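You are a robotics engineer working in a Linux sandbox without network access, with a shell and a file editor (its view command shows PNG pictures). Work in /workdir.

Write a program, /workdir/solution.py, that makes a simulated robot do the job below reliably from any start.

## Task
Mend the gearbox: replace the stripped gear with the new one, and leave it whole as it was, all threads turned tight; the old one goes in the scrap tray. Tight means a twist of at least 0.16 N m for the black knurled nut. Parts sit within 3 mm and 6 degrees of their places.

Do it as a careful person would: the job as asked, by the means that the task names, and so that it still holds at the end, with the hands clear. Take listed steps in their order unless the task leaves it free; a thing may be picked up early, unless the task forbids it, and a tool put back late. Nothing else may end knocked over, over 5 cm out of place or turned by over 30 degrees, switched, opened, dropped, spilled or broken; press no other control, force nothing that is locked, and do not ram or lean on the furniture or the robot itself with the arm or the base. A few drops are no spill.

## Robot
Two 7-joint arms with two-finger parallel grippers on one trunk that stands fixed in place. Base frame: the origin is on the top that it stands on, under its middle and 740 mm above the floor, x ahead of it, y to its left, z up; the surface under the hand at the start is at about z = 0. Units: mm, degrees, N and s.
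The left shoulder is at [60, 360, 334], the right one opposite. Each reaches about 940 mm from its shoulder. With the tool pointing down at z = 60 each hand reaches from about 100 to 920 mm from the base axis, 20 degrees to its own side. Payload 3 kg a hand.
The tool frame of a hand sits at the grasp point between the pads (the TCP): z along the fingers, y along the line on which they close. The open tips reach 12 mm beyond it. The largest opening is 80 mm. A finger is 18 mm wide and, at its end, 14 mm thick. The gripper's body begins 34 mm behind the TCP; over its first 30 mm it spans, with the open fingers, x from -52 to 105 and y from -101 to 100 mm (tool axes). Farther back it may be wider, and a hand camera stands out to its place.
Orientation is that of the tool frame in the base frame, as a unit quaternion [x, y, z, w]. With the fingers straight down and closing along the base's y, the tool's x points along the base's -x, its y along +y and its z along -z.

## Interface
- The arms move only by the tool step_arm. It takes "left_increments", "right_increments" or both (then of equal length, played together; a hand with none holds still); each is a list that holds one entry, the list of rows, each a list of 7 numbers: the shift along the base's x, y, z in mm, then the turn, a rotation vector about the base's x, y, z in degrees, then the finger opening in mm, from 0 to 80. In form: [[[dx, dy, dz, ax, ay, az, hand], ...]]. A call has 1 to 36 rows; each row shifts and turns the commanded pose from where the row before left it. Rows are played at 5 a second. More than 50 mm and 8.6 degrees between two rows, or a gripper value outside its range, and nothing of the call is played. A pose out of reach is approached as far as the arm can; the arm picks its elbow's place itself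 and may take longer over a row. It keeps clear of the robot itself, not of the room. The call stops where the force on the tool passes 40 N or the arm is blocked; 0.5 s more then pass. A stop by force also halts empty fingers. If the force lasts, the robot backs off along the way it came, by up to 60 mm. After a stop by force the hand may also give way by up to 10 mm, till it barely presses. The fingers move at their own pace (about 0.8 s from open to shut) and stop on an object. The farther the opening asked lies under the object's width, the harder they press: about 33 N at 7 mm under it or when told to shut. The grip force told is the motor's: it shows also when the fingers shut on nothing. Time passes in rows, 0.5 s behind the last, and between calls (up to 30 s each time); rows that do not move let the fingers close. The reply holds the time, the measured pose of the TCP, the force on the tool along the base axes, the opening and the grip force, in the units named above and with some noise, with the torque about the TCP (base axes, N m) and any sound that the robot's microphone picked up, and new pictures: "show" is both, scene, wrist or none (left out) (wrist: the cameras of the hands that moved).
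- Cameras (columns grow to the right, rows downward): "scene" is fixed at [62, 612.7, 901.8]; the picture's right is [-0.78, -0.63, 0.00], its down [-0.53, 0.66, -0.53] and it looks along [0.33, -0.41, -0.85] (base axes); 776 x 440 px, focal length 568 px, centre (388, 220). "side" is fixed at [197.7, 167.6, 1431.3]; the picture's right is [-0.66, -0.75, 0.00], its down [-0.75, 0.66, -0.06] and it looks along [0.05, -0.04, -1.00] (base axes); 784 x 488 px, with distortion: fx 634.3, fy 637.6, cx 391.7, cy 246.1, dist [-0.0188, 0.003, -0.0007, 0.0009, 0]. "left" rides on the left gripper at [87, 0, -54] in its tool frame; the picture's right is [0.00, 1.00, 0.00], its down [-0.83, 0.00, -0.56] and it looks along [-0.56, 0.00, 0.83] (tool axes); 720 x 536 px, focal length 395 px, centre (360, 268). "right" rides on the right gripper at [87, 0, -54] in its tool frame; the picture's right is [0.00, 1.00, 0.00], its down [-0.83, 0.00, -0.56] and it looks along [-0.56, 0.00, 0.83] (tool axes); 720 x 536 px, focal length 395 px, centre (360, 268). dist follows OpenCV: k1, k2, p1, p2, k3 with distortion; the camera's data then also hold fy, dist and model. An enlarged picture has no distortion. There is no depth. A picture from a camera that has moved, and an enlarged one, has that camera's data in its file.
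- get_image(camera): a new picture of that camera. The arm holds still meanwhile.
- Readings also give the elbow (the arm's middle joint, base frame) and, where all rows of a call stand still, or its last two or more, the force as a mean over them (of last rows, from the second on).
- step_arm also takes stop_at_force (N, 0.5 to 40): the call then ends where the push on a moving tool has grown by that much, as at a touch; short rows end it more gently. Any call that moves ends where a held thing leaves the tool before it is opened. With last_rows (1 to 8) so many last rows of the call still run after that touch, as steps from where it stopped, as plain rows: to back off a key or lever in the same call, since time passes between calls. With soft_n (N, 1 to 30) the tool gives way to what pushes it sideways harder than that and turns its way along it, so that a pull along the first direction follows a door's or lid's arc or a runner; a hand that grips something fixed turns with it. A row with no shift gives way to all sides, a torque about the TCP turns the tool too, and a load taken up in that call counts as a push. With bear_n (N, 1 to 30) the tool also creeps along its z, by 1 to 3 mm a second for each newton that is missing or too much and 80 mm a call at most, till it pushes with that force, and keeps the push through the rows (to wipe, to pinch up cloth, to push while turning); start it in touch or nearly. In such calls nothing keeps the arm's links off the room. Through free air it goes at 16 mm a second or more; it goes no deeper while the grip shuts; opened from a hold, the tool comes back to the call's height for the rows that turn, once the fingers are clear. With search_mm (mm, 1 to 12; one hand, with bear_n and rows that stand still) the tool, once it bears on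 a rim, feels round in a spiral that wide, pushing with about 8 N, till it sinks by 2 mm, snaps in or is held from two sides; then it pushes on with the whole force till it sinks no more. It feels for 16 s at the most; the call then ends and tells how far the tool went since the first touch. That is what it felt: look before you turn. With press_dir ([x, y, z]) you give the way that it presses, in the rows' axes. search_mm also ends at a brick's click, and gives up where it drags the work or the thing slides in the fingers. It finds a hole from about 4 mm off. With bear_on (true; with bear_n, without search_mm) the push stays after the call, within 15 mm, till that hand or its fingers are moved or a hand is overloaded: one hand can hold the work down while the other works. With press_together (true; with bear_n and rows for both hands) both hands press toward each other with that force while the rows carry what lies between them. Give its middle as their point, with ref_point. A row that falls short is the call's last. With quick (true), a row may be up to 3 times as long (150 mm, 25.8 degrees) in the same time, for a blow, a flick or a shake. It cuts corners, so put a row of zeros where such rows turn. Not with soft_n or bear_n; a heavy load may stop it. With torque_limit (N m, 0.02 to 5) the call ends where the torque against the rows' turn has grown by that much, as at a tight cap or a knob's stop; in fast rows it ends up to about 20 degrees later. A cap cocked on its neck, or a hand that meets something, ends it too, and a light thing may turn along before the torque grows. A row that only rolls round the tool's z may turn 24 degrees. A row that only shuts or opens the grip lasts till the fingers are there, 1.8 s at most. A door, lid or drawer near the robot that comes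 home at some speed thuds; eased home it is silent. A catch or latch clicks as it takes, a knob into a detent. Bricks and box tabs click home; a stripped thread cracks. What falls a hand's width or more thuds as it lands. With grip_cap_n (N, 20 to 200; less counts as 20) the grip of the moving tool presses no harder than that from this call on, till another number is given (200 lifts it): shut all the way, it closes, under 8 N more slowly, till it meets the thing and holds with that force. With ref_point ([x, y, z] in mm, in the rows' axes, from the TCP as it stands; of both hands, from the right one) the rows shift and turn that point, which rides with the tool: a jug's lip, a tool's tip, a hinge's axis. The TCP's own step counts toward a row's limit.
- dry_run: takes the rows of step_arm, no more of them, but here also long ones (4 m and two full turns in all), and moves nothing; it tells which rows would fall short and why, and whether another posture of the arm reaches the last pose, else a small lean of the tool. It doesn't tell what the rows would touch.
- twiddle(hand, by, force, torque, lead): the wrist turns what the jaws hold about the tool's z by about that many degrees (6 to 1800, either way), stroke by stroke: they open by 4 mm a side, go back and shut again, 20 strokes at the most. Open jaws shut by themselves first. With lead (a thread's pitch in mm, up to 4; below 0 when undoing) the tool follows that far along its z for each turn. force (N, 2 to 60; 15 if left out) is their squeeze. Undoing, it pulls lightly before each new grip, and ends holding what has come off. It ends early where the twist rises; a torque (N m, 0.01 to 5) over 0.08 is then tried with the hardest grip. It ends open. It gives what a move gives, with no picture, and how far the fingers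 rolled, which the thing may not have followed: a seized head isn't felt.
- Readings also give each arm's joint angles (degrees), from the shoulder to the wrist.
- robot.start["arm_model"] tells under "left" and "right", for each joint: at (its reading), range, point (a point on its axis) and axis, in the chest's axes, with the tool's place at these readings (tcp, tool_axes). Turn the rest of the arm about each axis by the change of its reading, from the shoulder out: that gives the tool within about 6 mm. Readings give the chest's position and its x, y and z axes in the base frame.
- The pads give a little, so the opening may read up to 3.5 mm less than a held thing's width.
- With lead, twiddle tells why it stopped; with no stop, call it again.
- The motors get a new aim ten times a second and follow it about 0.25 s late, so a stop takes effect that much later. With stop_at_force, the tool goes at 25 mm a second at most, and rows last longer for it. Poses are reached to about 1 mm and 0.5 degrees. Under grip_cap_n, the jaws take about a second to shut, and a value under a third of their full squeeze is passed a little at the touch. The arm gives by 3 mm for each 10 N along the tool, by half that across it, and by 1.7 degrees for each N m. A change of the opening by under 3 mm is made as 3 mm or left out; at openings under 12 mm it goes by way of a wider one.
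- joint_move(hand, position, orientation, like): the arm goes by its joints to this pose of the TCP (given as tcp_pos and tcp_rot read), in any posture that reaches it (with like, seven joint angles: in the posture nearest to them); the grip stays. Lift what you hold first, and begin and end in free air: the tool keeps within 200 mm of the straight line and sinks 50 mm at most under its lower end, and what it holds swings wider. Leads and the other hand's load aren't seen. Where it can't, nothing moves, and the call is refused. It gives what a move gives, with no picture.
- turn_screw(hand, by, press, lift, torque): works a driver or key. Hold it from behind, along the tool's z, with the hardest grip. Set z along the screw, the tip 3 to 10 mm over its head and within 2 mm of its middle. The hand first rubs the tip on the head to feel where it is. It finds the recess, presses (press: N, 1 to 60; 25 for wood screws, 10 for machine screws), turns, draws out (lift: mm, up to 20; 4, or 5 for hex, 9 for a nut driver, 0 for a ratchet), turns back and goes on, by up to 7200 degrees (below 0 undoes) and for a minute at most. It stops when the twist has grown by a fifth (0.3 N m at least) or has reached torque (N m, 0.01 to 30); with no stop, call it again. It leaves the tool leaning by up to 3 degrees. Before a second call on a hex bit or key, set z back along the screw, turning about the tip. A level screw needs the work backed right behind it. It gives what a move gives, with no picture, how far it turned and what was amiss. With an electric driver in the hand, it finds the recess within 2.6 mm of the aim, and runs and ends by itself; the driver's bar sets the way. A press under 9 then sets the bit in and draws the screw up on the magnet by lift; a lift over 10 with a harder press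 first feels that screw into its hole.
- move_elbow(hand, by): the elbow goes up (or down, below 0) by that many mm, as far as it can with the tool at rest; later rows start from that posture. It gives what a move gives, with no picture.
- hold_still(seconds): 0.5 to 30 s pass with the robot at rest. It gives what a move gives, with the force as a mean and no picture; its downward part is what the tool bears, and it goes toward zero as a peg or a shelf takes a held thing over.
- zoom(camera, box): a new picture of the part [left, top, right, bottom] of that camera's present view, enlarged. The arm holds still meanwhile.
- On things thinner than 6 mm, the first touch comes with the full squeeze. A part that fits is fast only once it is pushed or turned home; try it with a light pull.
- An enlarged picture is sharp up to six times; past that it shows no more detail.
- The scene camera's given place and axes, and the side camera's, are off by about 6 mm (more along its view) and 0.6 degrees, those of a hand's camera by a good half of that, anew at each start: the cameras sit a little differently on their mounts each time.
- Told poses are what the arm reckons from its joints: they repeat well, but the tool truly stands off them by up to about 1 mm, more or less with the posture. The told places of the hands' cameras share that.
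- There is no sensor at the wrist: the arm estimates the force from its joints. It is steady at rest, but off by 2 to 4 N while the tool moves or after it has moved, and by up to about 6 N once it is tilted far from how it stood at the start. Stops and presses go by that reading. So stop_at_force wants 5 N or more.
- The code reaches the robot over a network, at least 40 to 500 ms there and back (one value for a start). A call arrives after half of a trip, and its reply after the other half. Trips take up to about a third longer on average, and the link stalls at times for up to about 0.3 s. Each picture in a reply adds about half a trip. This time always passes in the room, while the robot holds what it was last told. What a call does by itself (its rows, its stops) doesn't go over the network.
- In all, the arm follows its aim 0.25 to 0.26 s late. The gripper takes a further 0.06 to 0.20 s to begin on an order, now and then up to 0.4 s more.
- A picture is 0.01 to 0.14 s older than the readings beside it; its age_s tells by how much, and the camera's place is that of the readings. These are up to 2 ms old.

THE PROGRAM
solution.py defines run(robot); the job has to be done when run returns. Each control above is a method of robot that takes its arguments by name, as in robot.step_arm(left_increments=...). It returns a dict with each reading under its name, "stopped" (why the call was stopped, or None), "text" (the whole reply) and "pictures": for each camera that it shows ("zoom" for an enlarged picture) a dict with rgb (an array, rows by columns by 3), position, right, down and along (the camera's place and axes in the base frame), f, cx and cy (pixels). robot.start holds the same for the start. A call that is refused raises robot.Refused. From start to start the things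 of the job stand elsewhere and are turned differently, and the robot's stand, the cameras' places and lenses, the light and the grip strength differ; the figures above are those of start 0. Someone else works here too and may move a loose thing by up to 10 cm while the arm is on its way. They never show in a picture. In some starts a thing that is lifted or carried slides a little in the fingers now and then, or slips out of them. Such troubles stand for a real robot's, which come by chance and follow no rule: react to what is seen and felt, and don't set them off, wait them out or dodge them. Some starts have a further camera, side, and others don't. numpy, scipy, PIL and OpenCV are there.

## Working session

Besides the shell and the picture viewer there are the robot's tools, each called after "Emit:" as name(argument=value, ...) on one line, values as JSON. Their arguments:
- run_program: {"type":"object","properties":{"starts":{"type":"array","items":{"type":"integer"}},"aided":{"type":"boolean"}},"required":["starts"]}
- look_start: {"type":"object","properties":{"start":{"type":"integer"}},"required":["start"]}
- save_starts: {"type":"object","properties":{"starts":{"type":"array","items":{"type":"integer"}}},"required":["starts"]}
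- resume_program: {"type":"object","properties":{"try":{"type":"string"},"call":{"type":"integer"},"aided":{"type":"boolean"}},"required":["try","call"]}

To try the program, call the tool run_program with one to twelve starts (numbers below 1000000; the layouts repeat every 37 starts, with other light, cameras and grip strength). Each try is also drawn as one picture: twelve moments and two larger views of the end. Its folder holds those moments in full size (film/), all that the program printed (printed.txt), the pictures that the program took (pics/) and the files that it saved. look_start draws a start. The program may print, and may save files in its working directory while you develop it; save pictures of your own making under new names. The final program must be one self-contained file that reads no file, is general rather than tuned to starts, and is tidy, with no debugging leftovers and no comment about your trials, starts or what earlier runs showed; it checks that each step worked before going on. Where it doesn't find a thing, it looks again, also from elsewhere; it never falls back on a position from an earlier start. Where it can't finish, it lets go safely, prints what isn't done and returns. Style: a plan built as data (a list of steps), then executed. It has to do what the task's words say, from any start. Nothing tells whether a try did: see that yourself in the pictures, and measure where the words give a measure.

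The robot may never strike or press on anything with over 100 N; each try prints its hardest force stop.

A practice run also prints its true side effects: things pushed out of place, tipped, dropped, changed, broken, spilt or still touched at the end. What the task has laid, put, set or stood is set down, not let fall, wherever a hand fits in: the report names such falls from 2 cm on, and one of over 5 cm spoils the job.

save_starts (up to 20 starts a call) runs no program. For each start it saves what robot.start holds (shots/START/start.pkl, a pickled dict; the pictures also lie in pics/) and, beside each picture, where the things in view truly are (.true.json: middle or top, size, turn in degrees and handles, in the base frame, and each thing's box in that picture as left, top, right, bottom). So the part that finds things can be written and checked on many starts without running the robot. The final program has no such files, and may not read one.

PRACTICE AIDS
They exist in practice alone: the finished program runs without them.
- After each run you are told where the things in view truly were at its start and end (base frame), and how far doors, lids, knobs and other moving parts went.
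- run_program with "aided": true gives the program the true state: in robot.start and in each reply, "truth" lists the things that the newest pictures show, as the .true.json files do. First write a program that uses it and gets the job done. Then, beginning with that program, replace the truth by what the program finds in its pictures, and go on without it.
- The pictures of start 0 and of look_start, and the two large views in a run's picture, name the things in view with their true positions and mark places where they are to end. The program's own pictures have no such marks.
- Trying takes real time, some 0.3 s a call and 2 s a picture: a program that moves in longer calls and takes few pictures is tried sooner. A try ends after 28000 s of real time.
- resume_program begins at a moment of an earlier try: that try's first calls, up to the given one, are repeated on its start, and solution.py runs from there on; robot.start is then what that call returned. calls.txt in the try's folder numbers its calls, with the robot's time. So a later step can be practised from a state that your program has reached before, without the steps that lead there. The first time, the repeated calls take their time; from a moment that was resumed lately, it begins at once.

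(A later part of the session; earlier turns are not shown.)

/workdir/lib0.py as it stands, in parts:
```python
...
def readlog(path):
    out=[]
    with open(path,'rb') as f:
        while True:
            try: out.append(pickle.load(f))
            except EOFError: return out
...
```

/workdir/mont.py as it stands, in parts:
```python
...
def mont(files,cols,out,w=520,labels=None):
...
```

```bash
cd /workdir && ls && cat lib0.py && cat kin.py && cat truth.py && cat mont.py && nproc && free -g
```

```text
__pycache__
dump.py
dump2.py
dump3.py
kin.py
lib0.py
mont.py
pics
runs
shots
solution.py
start0
truth.py
v
import numpy as np, os, sys, time, pickle
from scipy.spatial.transform import Rotation as Rot
np.set_printoptions(precision=2,suppress=True,linewidth=160)
DOWN=Rot.from_quat([0,1,0,0])
def ori(yaw=0,pitch=0,roll=0):
    return Rot.from_euler('z',yaw,degrees=True)*Rot.from_euler('y',pitch,degrees=True)*Rot.from_euler('x',roll,degrees=True)*DOWN
def ypr(R): return (R*DOWN.inv()).as_euler('ZYX',degrees=True)
class Log:
    def __init__(s,robot):
        s.r=robot;s.start=robot.start;s.Refused=robot.Refused;s.f=open('log.pkl','wb');s.n=0
        pickle.dump(('start',{},robot.start),s.f)
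    def __getattr__(s,name):
        def call(**kw):
            rep=getattr(s.r,name)(**kw);s.n+=1
            pickle.dump((name,kw,rep),s.f);s.f.flush()
            return rep
        return call
def extra(rep):
    return ' | '.join(l for l in rep['text'].split('\n') if not l.startswith(('head pan','stopped in','stops so','left_','right_','chest','t:','left joints allow','right joints allow')))
class Arm:
    def __init__(s,robot,side):
        s.r=robot;s.side=side;s.upd(robot.start);s.g=robot.start[side+'_opening'];s.sync()
    def sync(s): s.cp=s.p.copy();s.cR=s.R;s.k=1
    def upd(s,rep):
        s.last=rep
        s.p=np.array(rep[s.side+'_tcp_pos'],float);s.R=Rot.from_quat(rep[s.side+'_tcp_rot'])
        return rep
    def say(s,tag=''):
        r=s.last;h=s.side
        print(f"[{s.r.n}] {tag} t={r['t']} p={s.p} d={s.p-s.cp} ypr={ypr(s.R)} F={r[h+'_ft_force']} M={r[h+'_moment']} op={r[h+'_opening']} gf={r[h+'_gripper_force']} stop={(r['stopped'] or '')[:70]} {extra(r)}")
    def rows(s,rows,**kw):
        rep=s.upd(s.r.step_arm(**{s.side+'_increments':[[list(map(float,r)) for r in rows]]},**kw))
        for r in rows: s.cp=s.cp+r[:3];s.cR=Rot.from_rotvec(r[3:6],degrees=True)*s.cR
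        if 'out of reach' in rep['text']: s.say('REACH');raise RuntimeError('reach')
        if rep['stopped'] and 'stop_at_force' not in kw and 'torque_limit' not in kw and 'bear_n' not in kw: s.say('STOP');raise RuntimeError('stop')
        if rep['stopped'] or 'bear_n' in kw or 'soft_n' in kw: s.sync()
        return rep
    def go(s,p=None,R=None,g=None,step=40,astep=8,still=1,free=True,**kw):
        p=s.cp if p is None else np.array(p,float);R=s.cR if R is None else R
        if g is not None:s.g=g
        d=p-s.cp
        def un(R,pos):
            y,pi,ro=ypr(R);mid=np.degrees(np.arctan2(pos[1]+360,pos[0]-60))+45 if s.side=='right' else np.degrees(np.arctan2(pos[1]-360,pos[0]-60))-45
            return np.array([(y-mid+180)%360-180+mid,pi,ro])
        e0,e1=un(s.cR,s.cp),un(R,p)
        n=int(max(1,np.ceil(np.linalg.norm(d)/step),np.ceil(np.linalg.norm(e1-e0)/astep)))
        Rs=[ori(*(e0+(e1-e0)*i/n)) for i in range(n+1)]
        rows=[[*(d/n),*(Rs[i+1]*Rs[i].inv()).as_rotvec(degrees=True),s.g] for i in range(n)]+[[0,0,0,0,0,0,s.g]]*still
        while len(rows)>36:
            s.rows(rows[:30]);rows=rows[30:]
        rep=s.rows(rows,**kw)
        if free and np.linalg.norm(d)>5 and not rep['stopped']:
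            s.k+=1;w=1/s.k
            s.cp=s.cp+w*(s.p-s.cp);s.cR=Rot.from_rotvec(w*(s.R*s.cR.inv()).as_rotvec())*s.cR
        return rep
    def grip(s,g,**kw):
        s.g=g;return s.rows([[0,0,0,0,0,0,g]],**kw)
    def tw(s,**kw):
        s.upd(s.r.twiddle(hand=s.side,**kw));s.g=s.last[s.side+'_opening'];s.sync();s.say('twiddle %s'%kw)
    def truth(s,names=None,cam='left'):
        r=s.r.get_image(camera=cam)
        print('     T',*[f"{t['name']} {t.get('centre')} {t.get('yaw')} {t.get('tilt')};" for t in r.get('truth',[]) if names is None or any(n in t['name'] for n in names)])
def look_pose(target,dist,yaw,elev):
    R=ori(yaw,pitch=(elev-55.85))
    along=R.apply([-0.5613,0,0.8276]);cam=np.array(target)-along*dist
    return cam-R.apply([87,0,-54]),R
def readlog(path):
    out=[]
    with open(path,'rb') as f:
        while True:
            try: out.append(pickle.load(f))
            except EOFError: return out
from kin import Kin
def jm(s,p,R,start):
    K=Kin(start,s.side);q,e=K.natural(np.array(p,float),R)
    t=s.last['t']
    s.upd(s.r.joint_move(hand=s.side,position=[float(v) for v in p],orientation=[float(v) for v in R.as_quat()],like=[float(v) for v in q]))
    s.cp=np.array(p,float);s.cR=R;s.k=1
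    s.say('jm %.1fs like %s got %s'%(s.last['t']-t,q.round(0),s.last[s.side+'_joint angles']))
Arm.jm=jm
import numpy as np,pickle
from scipy.spatial.transform import Rotation as Rot
class Kin:
    def __init__(s,start,side):
        m=start['arm_model'][side];s.at=np.array(m['at']);s.pt=np.array(m['point'])+start['chest position'];s.ax=np.array(m['axis']);s.ax/=np.linalg.norm(s.ax,axis=1)[:,None]
        s.tcp=np.array(m['tcp'])+start['chest position'];s.R0=np.array(m['tool_axes']).T;s.rng=np.array(m['range'])
    def fk(s,q,full=False):
        R=np.eye(3);t=np.zeros(3);P=[];A=[]
        for i in range(7):
            p=R@s.pt[i]+t;a=R@s.ax[i];P.append(p);A.append(a)
            Q=Rot.from_rotvec(a*np.radians(q[i]-s.at[i])).as_matrix()
            R=Q@R;t=Q@(t-p)+p
        p=R@s.tcp+t;Rt=R@s.R0
        if not full:return p,Rt
        P=np.array(P);A=np.array(A)
        J=np.vstack([np.cross(A,p-P).T,A.T])
        return p,Rt,J,P
    def natural(s,p,R,j3=0.):
        R=R.as_matrix() if hasattr(R,'as_matrix') else R
        sh=s.pt[0];az=np.degrees(np.arctan2(p[1]-sh[1],p[0]-sh[0]));yaw=np.degrees(np.arctan2(-R[1,0],-R[0,0]))
        g=np.sign(s.ax[0][2]);q=np.array([g*az,15,j3,125,0,40,(g*(az-yaw)+45+180)%360-180-45.])
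        idx=[0,1,3,4,5,6]
        for i in range(60):
            pp,RR,J,_=s.fk(q,True)
            e=np.r_[p-pp,300*Rot.from_matrix(R@RR.T).as_rotvec()];J=J[:,idx].copy();J[3:]*=300
            d=np.linalg.solve(J.T@J+4*np.eye(6),J.T@e);d*=min(1,.3/max(1e-9,abs(d).max()));q[idx]+=np.degrees(d)
            if np.linalg.norm(e)<.05:break
        return q,np.linalg.norm(e)
import json,glob,numpy as np
def things(s):
    out={}
    for f in glob.glob(f'/workdir/shots/{s}/pics/*.true.json'):
        for t in json.load(open(f))['things']: out.setdefault(t['name'],t)
    return out
import sys,cv2,numpy as np
def mont(files,cols,out,w=520,labels=None):
    ims=[]
    for i,f in enumerate(files):
        im=cv2.imread(f) if isinstance(f,str) else f
        h=int(im.shape[0]*w/im.shape[1])
        im=cv2.resize(im,(w,h),interpolation=cv2.INTER_AREA if w<im.shape[1] else cv2.INTER_CUBIC)
        lab=labels[i] if labels else (f[-28:] if isinstance(f,str) else str(i))
        cv2.putText(im,lab,(4,16),0,0.5,(0,0,0),3);cv2.putText(im,lab,(4,16),0,0.5,(0,255,255),1)
        ims.append(im)
    H=max(i.shape[0] for i in ims)
    ims=[cv2.copyMakeBorder(i,0,H-i.shape[0],0,0,cv2.BORDER_CONSTANT) for i in ims]
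    while len(ims)%cols: ims.append(np.zeros_like(ims[0]))
    cv2.imwrite(out,np.vstack([np.hstack(ims[i:i+cols]) for i in range(0,len(ims),cols)]))
if __name__=='__main__':
    mont(sys.argv[4:],int(sys.argv[2]),sys.argv[1],int(sys.argv[3]))
2
               total        used        free      shared  buff/cache   available
Mem:               3           0           3           0           0           3
Swap:              0           0           0
```

```bash
cd /workdir && cat solution.py && ls runs && ls runs/021_start0 runs/021_start0/pics && cat shots/0/pics/*right*.true.json | head -150
```

```text
import sys;sys.path.insert(0,'/workdir')
from lib0 import *
import io,contextlib
def run(robot):
    robot=Log(robot);T0=time.time();S=robot.start
    out=io.StringIO()
    with contextlib.redirect_stdout(out): msg=work(robot,S)
    open('detail.txt','w').write(out.getvalue());print(msg,'real %.0f'%(time.time()-T0))
def work(robot,S):
    msg=[]
    B=Arm(robot,'left');B.jm([380,600,450],ori(0),S)
    A=Arm(robot,'right')
    A.jm([330,50,520],ori(0,15),S);r=robot.get_image(camera='right')
    T={t['name']:t for t in r['truth']}
    g=T['gearbox frame'];c=np.array([*g['centre'][:2],0]);a=g['yaw'];u=np.array([np.cos(np.radians(a)),np.sin(np.radians(a)),0]);Z=np.array([0,0,1.])
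    near=lambda y:min(np.linalg.norm((c+k*83*u)[:2]-[60,y]) for k in(1,-1))
    if near(360)>near(-360): A.jm([400,-470,560],ori(0),S);W=B;y0=a
    else: W=A;y0=a+180
    msg.append(W.side)
    def view(dyaw,back,z,pitch=0):
        R=ori(y0+dyaw,pitch);p=c+ori(y0+dyaw).apply([back,0,0])+z*Z
        try: W.jm(p,R,S);robot.get_image(camera=W.side)
        except robot.Refused as e: msg.append(f'view {dyaw} refused')
    view(0,0,300,15);view(-90,0,230);view(90,0,230);view(-90,-20,260,15);view(0,45,230);
    W.go(W.cp-45*Z);robot.get_image(camera=W.side);W.go(W.cp+45*Z);view(180,45,230);view(0,45,230)
    tr=np.array(T['scrap tray']['centre'])
    try:
        W.jm([tr[0],tr[1],200],ori(y0),S);robot.get_image(camera=W.side)
    except robot.Refused as e: msg.append('tray refused')
    W.jm(c+260*Z,ori(y0),S)
    n=np.array(T['new gear']['centre'])
    if W is A: A.jm([400,-470,560],ori(0),S)
    to=np.degrees(np.arctan2(n[1]-360,n[0]-60));rr=np.hypot(n[1]-360,n[0]-60)
    pitch=30 if rr<300 else 0
    R=ori(to,pitch);back=R.apply([0,0,-1])
    try:
        B.jm(np.array([n[0],n[1],33])+back*210,R,S);robot.get_image(camera='left')
        if abs((n[:2]-c[:2])@[-u[1],u[0]])>200 or abs((n[:2]-c[:2])@u[:2])>230:
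            B.go(np.array([n[0],n[1],33])+back*55,stop_at_force=10);robot.get_image(camera='left');msg.append(str(B.last['left_joint angles']))
            B.go(np.array([n[0],n[1],33])+back*210)
    except Exception as e: msg.append('new gear %.0f: %s'%(rr,e))
    msg.append(extra(B.last)[:150])
    return msg
003_start0
004_start0
005_start0
006_start0
007_start1
008_start0
009_start0
010_start1
011_start1
012_start1
013_start1
014_start1
015_start1
016_start1
017_start1
018_start1
019_start1
020_start1
020_start4
020_start6
021_start0
021_start10
021_start13
021_start14
021_start21
021_start24
021_start26
021_start3
021_start33
021_start36
021_start4
021_start5
runs/021_start0:
calls.txt
film
film.png
log.pkl
pics
printed.txt
solution.py

runs/021_start0/pics:
000_left.json
000_left.png
000_right.json
000_right.png
000_scene.json
000_scene.png
000_side.json
000_side.png
003_right.json
003_right.png
006_right.json
006_right.png
008_right.json
008_right.png
011_right.json
011_right.png
014_right.json
014_right.png
016_right.json
016_right.png
018_right.json
018_right.png
023_right.json
023_right.png
026_right.json
026_right.png
{"time_s": 0.0, "things": [{"name": "gearbox frame", "centre": [377.0, 104.0, 72.0], "size": [200.0, 110.0, 121.0], "yaw": -70.0, "tilt": 0, "foot_top_z": [12.0, 133.0]}, {"name": "blue gear", "centre": [362.0, 146.0, 85.0], "size": [48.0, 47.0, 18.0], "yaw": -70.0, "tilt": 0, "foot_top_z": [76.0, 94.0]}, {"name": "new gear", "centre": [242.0, 415.0, 21.0], "size": [47.0, 48.0, 18.0], "yaw": -9.0, "tilt": 0, "foot_top_z": [12.0, 30.0]}, {"name": "green gear", "centre": [382.0, 90.0, 103.0], "size": [47.0, 48.0, 18.0], "yaw": -70.0, "tilt": 0, "foot_top_z": [94.0, 112.0]}, {"name": "yellow output gear", "centre": [392.0, 62.0, 119.0], "size": [47.0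, 48.0, 30.0], "yaw": -70.0, "tilt": 0, "foot_top_z": [104.0, 134.0]}, {"name": "clear gear cover", "centre": [377.0, 104.0, 120.0], "size": [194.0, 46.0, 8.0], "yaw": -70.0, "tilt": 0, "foot_top_z": [116.0, 124.0]}, {"name": "black knurled nut", "centre": [349.0, 182.0, 132.0], "size": [27.0, 27.0, 16.0], "yaw": -70.0, "tilt": 0, "foot_top_z": [124.0, 140.0]}, {"name": "black knurled nut", "centre": [405.0, 26.0, 132.0], "size": [27.0, 27.0, 16.0], "yaw": -70.0, "tilt": 0, "foot_top_z": [124.0, 140.0]}, {"name": "stripped gear", "centre": [372.0, 118.0, 94.0], "size": [47.0, 48.0, 18.0], "yaw": -70.0, "tilt": 0, "foot_top_z": [85.0, 103.0]}, {"name": "scrap", "top": [416.0, -145.0, 16.0], "size": [104.0, 104.0], "yaw": -90.0}, {"name": "gearbox repair leaflet", "centre": [618.0, 189.0, 133.0], "size": [420.0, 193.0, 265.0], "yaw": -89.0, "tilt": 0, "foot_top_z": [0.0, 265.0], "box": [372, 69, 720, 459]}, {"name": "scrap tray", "centre": [416.0, -145.0, 25.0], "size": [110.0, 110.0, 25.0], "yaw": -90.0, "tilt": 0, "foot_top_z": [12.0, 37.0], "box": [135, 0, 287, 8]}, {"name": "gearbox repair kit board", "centre": [350.0, 150.0, 6.0], "size": [740.0, 280.0, 12.0], "yaw": -90.0, "tilt": 0, "foot_top_z": [0.0, 12.0], "box": [125, 0, 720, 37]}]}
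```

```bash
cd /workdir && python3 mont.py v/a.png 3 640 runs/021_start{0,3,4,5,10,13,14,21,24,26,33,36}/pics/003_right.png
```

```text
[ WARN:0@0.081] global loadsave.cpp:275 findDecoder imread_('runs/021_start13/pics/003_right.png'): can't open/read file: check file path/integrity
Traceback (most recent call last):
  File "/workdir/mont.py", line 16, in <module>
    mont(sys.argv[4:],int(sys.argv[2]),sys.argv[1],int(sys.argv[3]))
    ~~~~^^^^^^^^^^^^^^^^^^^^^^^^^^^^^^^^^^^^^^^^^^^^^^^^^^^^^^^^^^^^
  File "/workdir/mont.py", line 6, in mont
    h=int(im.shape[0]*w/im.shape[1])
          ^^^^^^^^
AttributeError: 'NoneType' object has no attribute 'shape'
```

View /workdir/v/a.png

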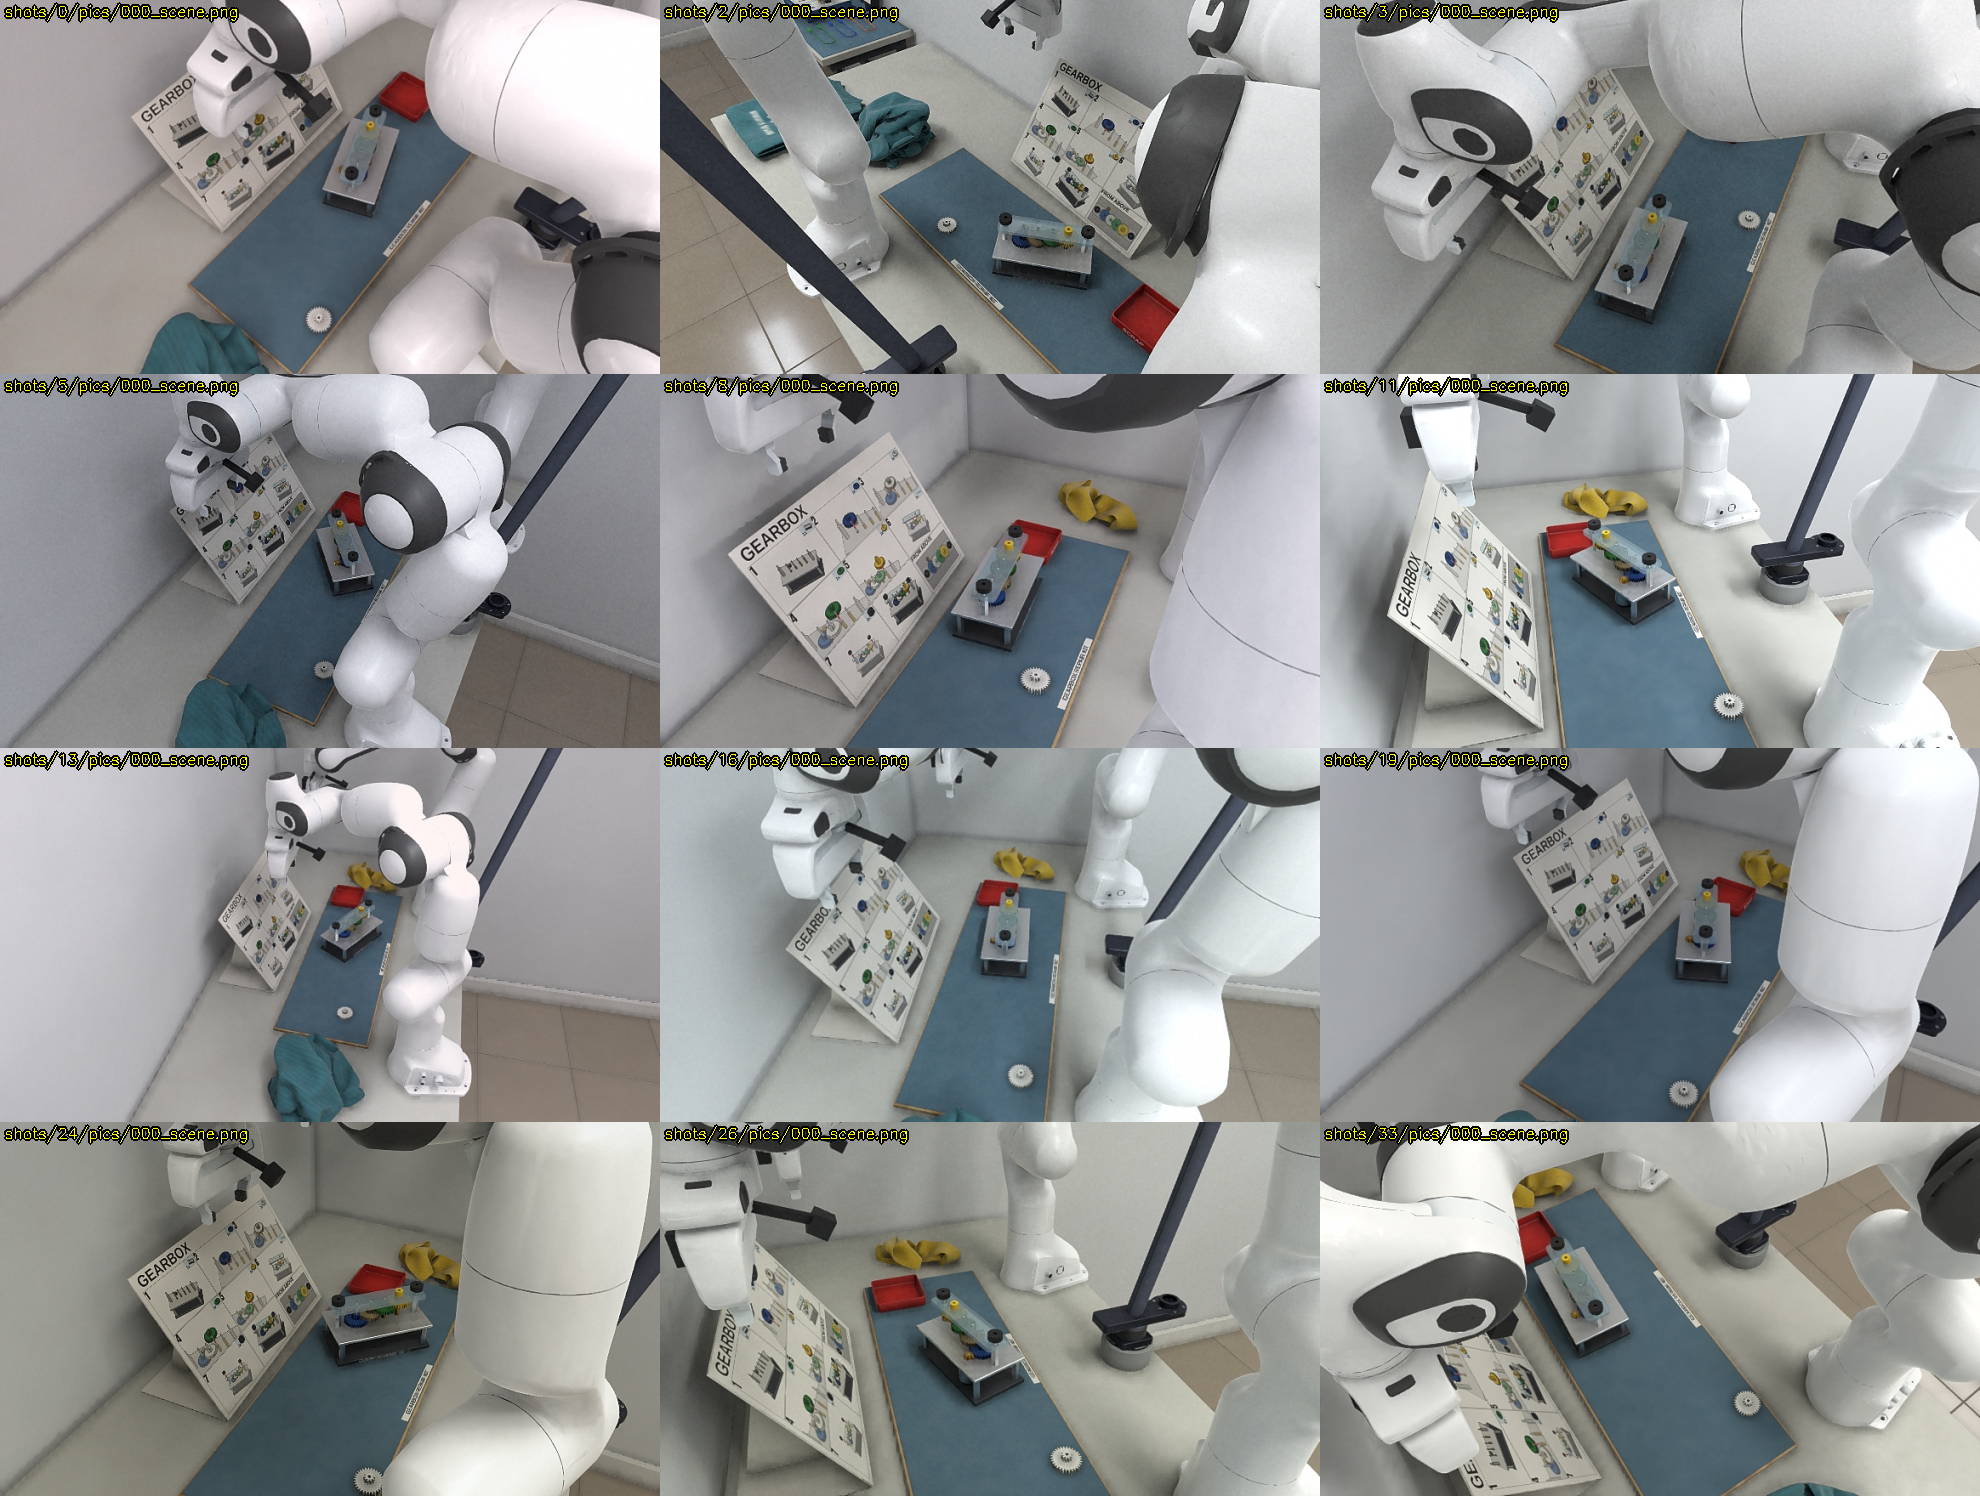

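```bash
cd /workdir && cat > data.py <<'E'
import sys,glob,pickle,numpy as np
from lib0 import readlog
def views(run):
    "list of (index, side, picture dict, truth, last readings)"
    L=readlog(f'/workdir/runs/{run}/log.pkl');out=[];last=L[0][2]
    for i,(n,kw,rep) in enumerate(L):
        if 'right_tcp_pos' in rep or 'left_tcp_pos' in rep: last={**last,**rep}
        if i==0: continue
        for cam,p in rep.get('pictures',{}).items():
            out.append(dict(i=i,cam=cam,pic=p,truth=rep.get('truth'),rd=last,kw=kw))
    return out,L[0][2]
S21=[0,3,4,5,10,13,14,21,24,26,33,36]
E
python3 -c "
from data import *
from mont import mont
ims=[];lab=[]
for s in S21:
    V,st=views(f'021_start{s}')
    ims.append(V[0]['pic']['rgb'][:,:,::-1].copy());lab.append(str(s))
    print(s,[(v['i'],v['cam']) for v in V])
print({k:v for k,v in V[0]['pic'].items() if k!='rgb'})
mont(ims,3,'v/a.png',640,lab)
"
```

```text
0 [(3, 'right'), (5, 'right'), (7, 'right'), (9, 'right'), (11, 'right'), (13, 'right'), (15, 'right'), (18, 'right'), (20, 'right')]
3 [(3, 'right'), (5, 'right'), (7, 'right'), (9, 'right'), (11, 'right'), (13, 'right'), (15, 'right'), (18, 'right'), (20, 'right')]
4 [(3, 'right'), (5, 'right'), (7, 'right'), (9, 'right'), (11, 'right'), (13, 'right'), (15, 'right'), (18, 'right'), (20, 'right')]
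5 [(3, 'right'), (5, 'right'), (7, 'right'), (9, 'right'), (11, 'right'), (13, 'right')]
10 [(3, 'right'), (5, 'right'), (7, 'right'), (9, 'right'), (11, 'right'), (13, 'right'), (15, 'right'), (18, 'right'), (20, 'right')]
13 [(3, 'right'), (6, 'left'), (8, 'left'), (10, 'left'), (12, 'left'), (14, 'left'), (16, 'left'), (19, 'left'), (21, 'left')]
14 [(3, 'right'), (6, 'left'), (8, 'left'), (10, 'left'), (12, 'left'), (14, 'left'), (16, 'left'), (19, 'left'), (21, 'left')]
21 [(3, 'right'), (5, 'right'), (7, 'right'), (9, 'right'), (11, 'right'), (13, 'right'), (15, 'right'), (18, 'right'), (20, 'right')]
24 [(3, 'right'), (6, 'left'), (8, 'left'), (10, 'left'), (12, 'left'), (14, 'left'), (16, 'left'), (19, 'left'), (21, 'left')]
26 [(3, 'right'), (6, 'left'), (8, 'left'), (10, 'left'), (12, 'left'), (14, 'left'), (16, 'left'), (19, 'left'), (21, 'left')]
33 [(3, 'right'), (6, 'left'), (8, 'left'), (10, 'left'), (12, 'left'), (14, 'left')]
36 [(3, 'right'), (5, 'right'), (7, 'right'), (9, 'right'), (11, 'right'), (13, 'right'), (15, 'right'), (18, 'right'), (20, 'right')]
{'position': array([259.7,  50.4, 593.6]), 'right': array([-0.,  1.,  0.]), 'down': array([ 0.94, -0.  ,  0.33]), 'along': array([ 0.33,  0.  , -0.94]), 'f': 395.3, 'cx': 360.0, 'cy': 268.0, 'age_s': 0.047}
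```

View /workdir/v/a.png

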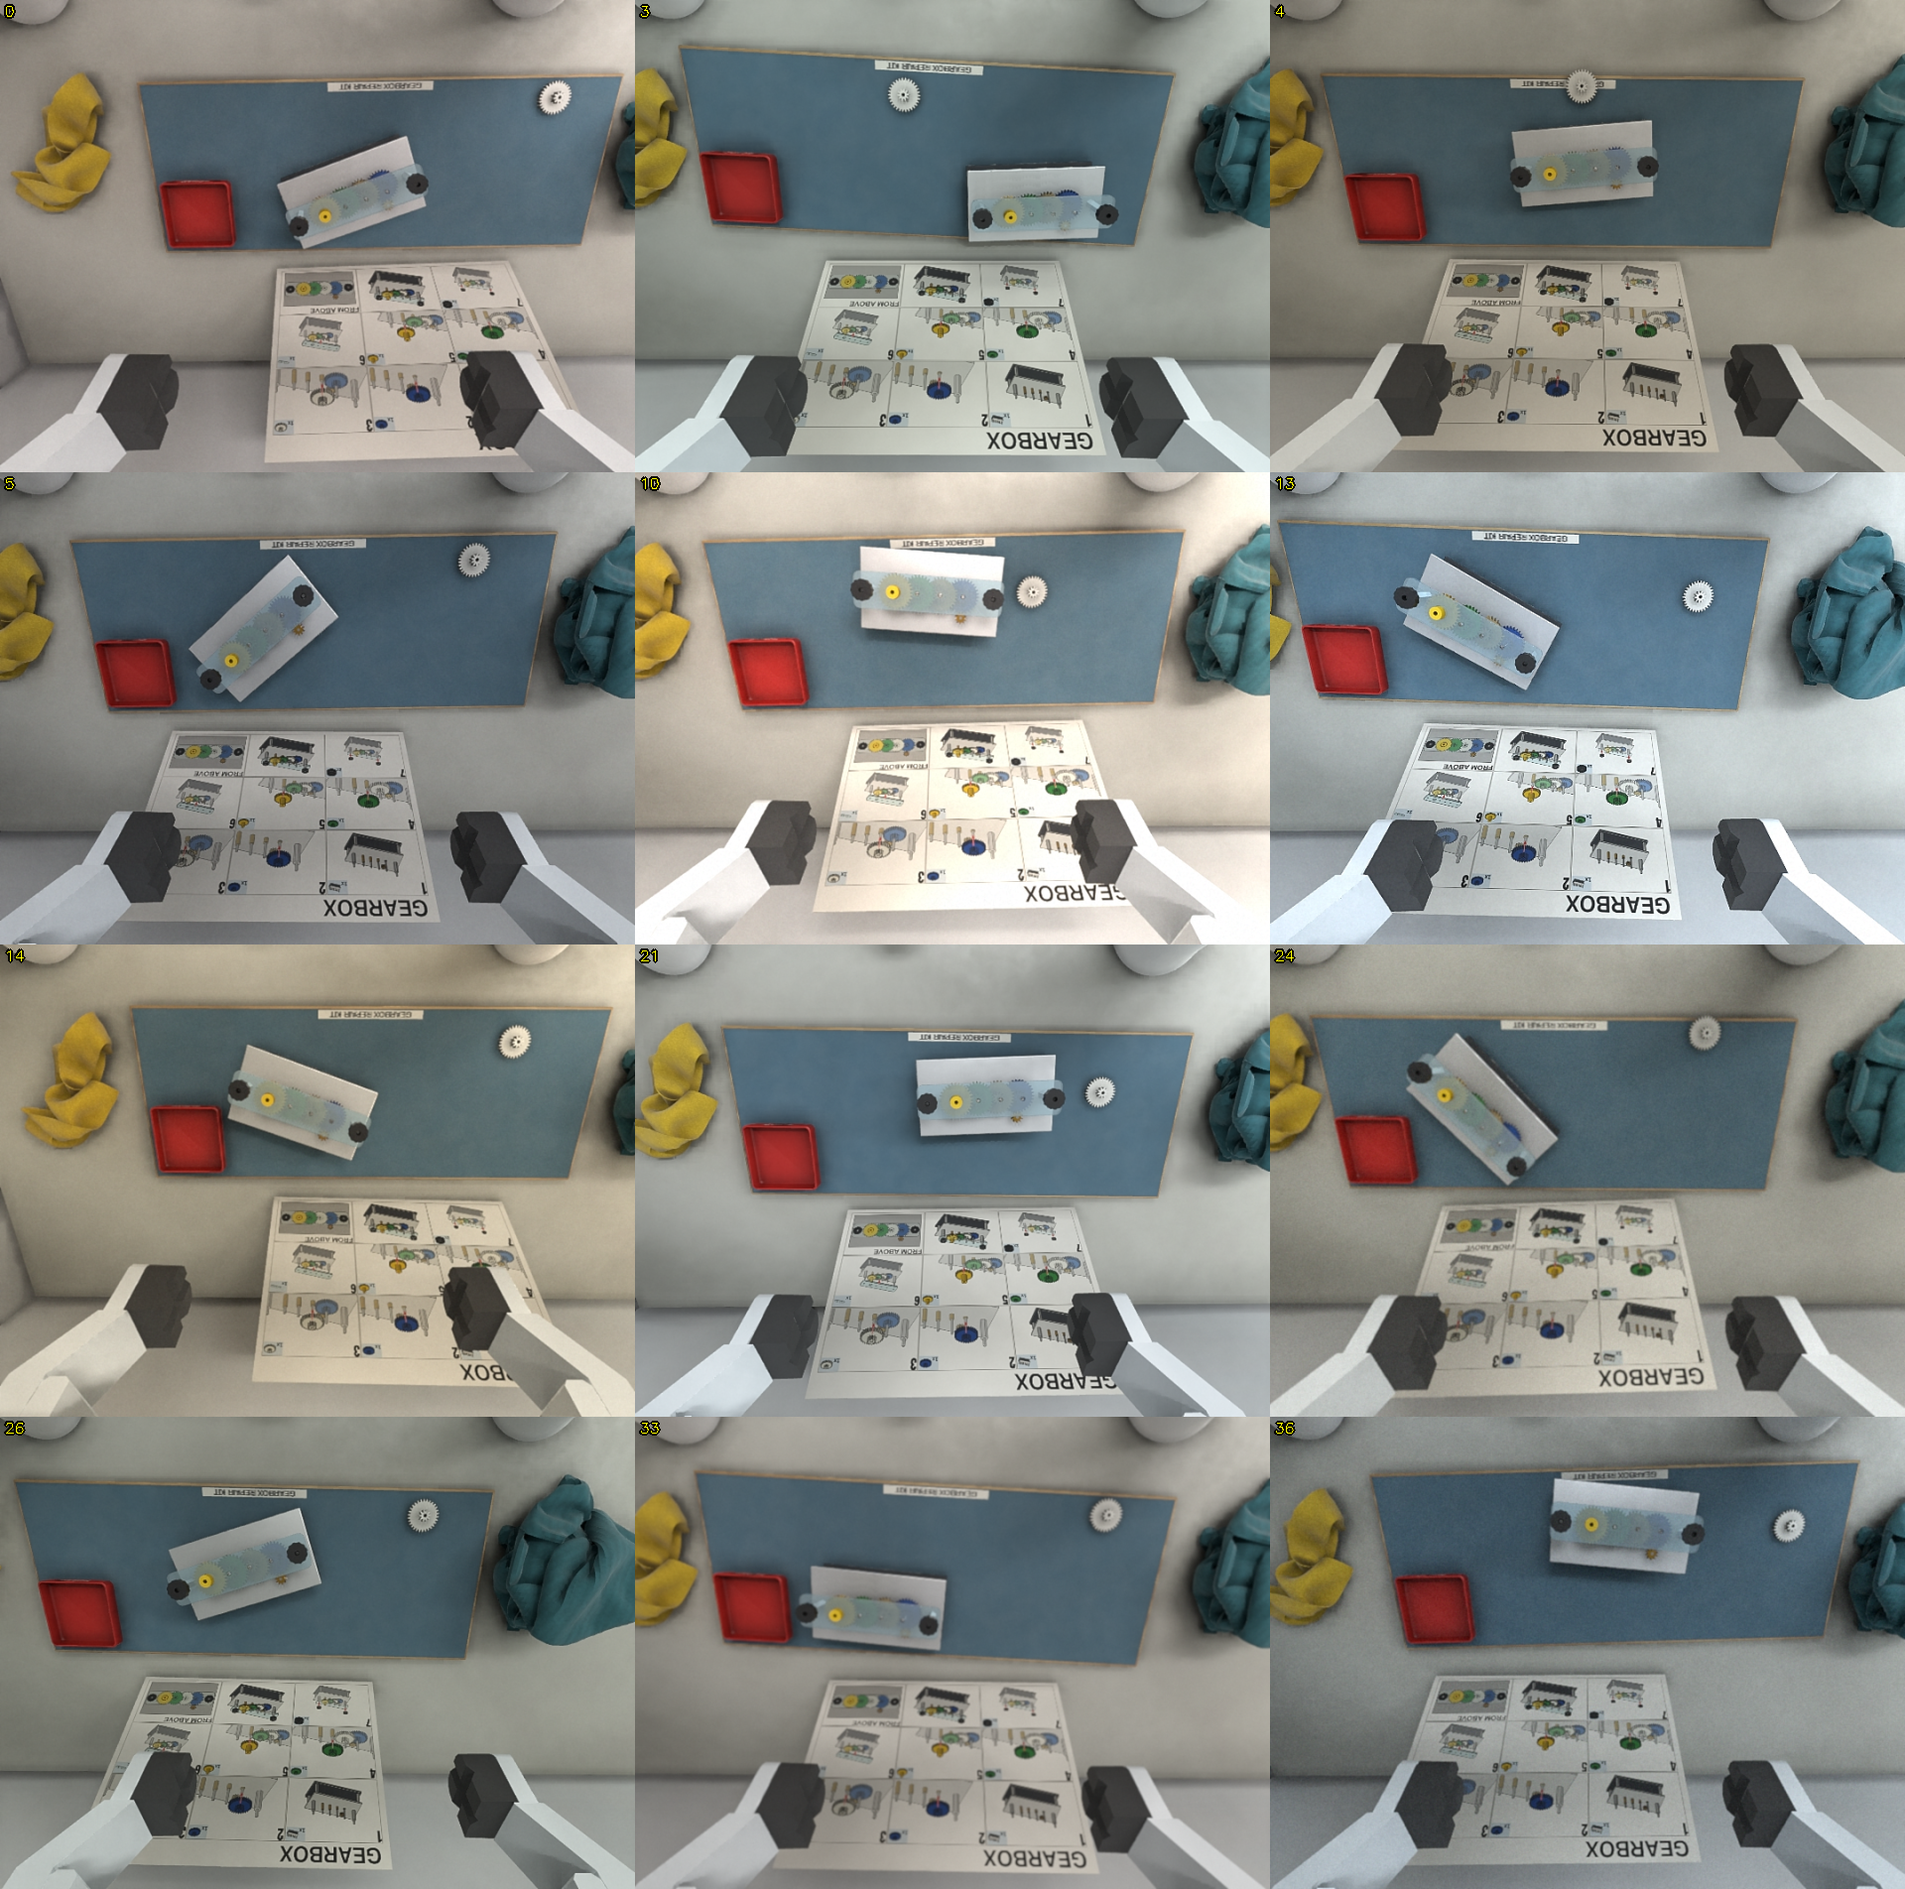

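```bash
cd /workdir && python3 -c "
from data import *
from mont import mont
ims=[];lab=[]
for s in [4,24]:
    V,st=views(f'021_start{s}')
    for v in V[1:7]:
        ims.append(v['pic']['rgb'][:,:,::-1].copy());lab.append(str(s)+' '+str(v['i']))
mont(ims,3,'v/a.png',640,lab)
"
```

```text
(no output)
```

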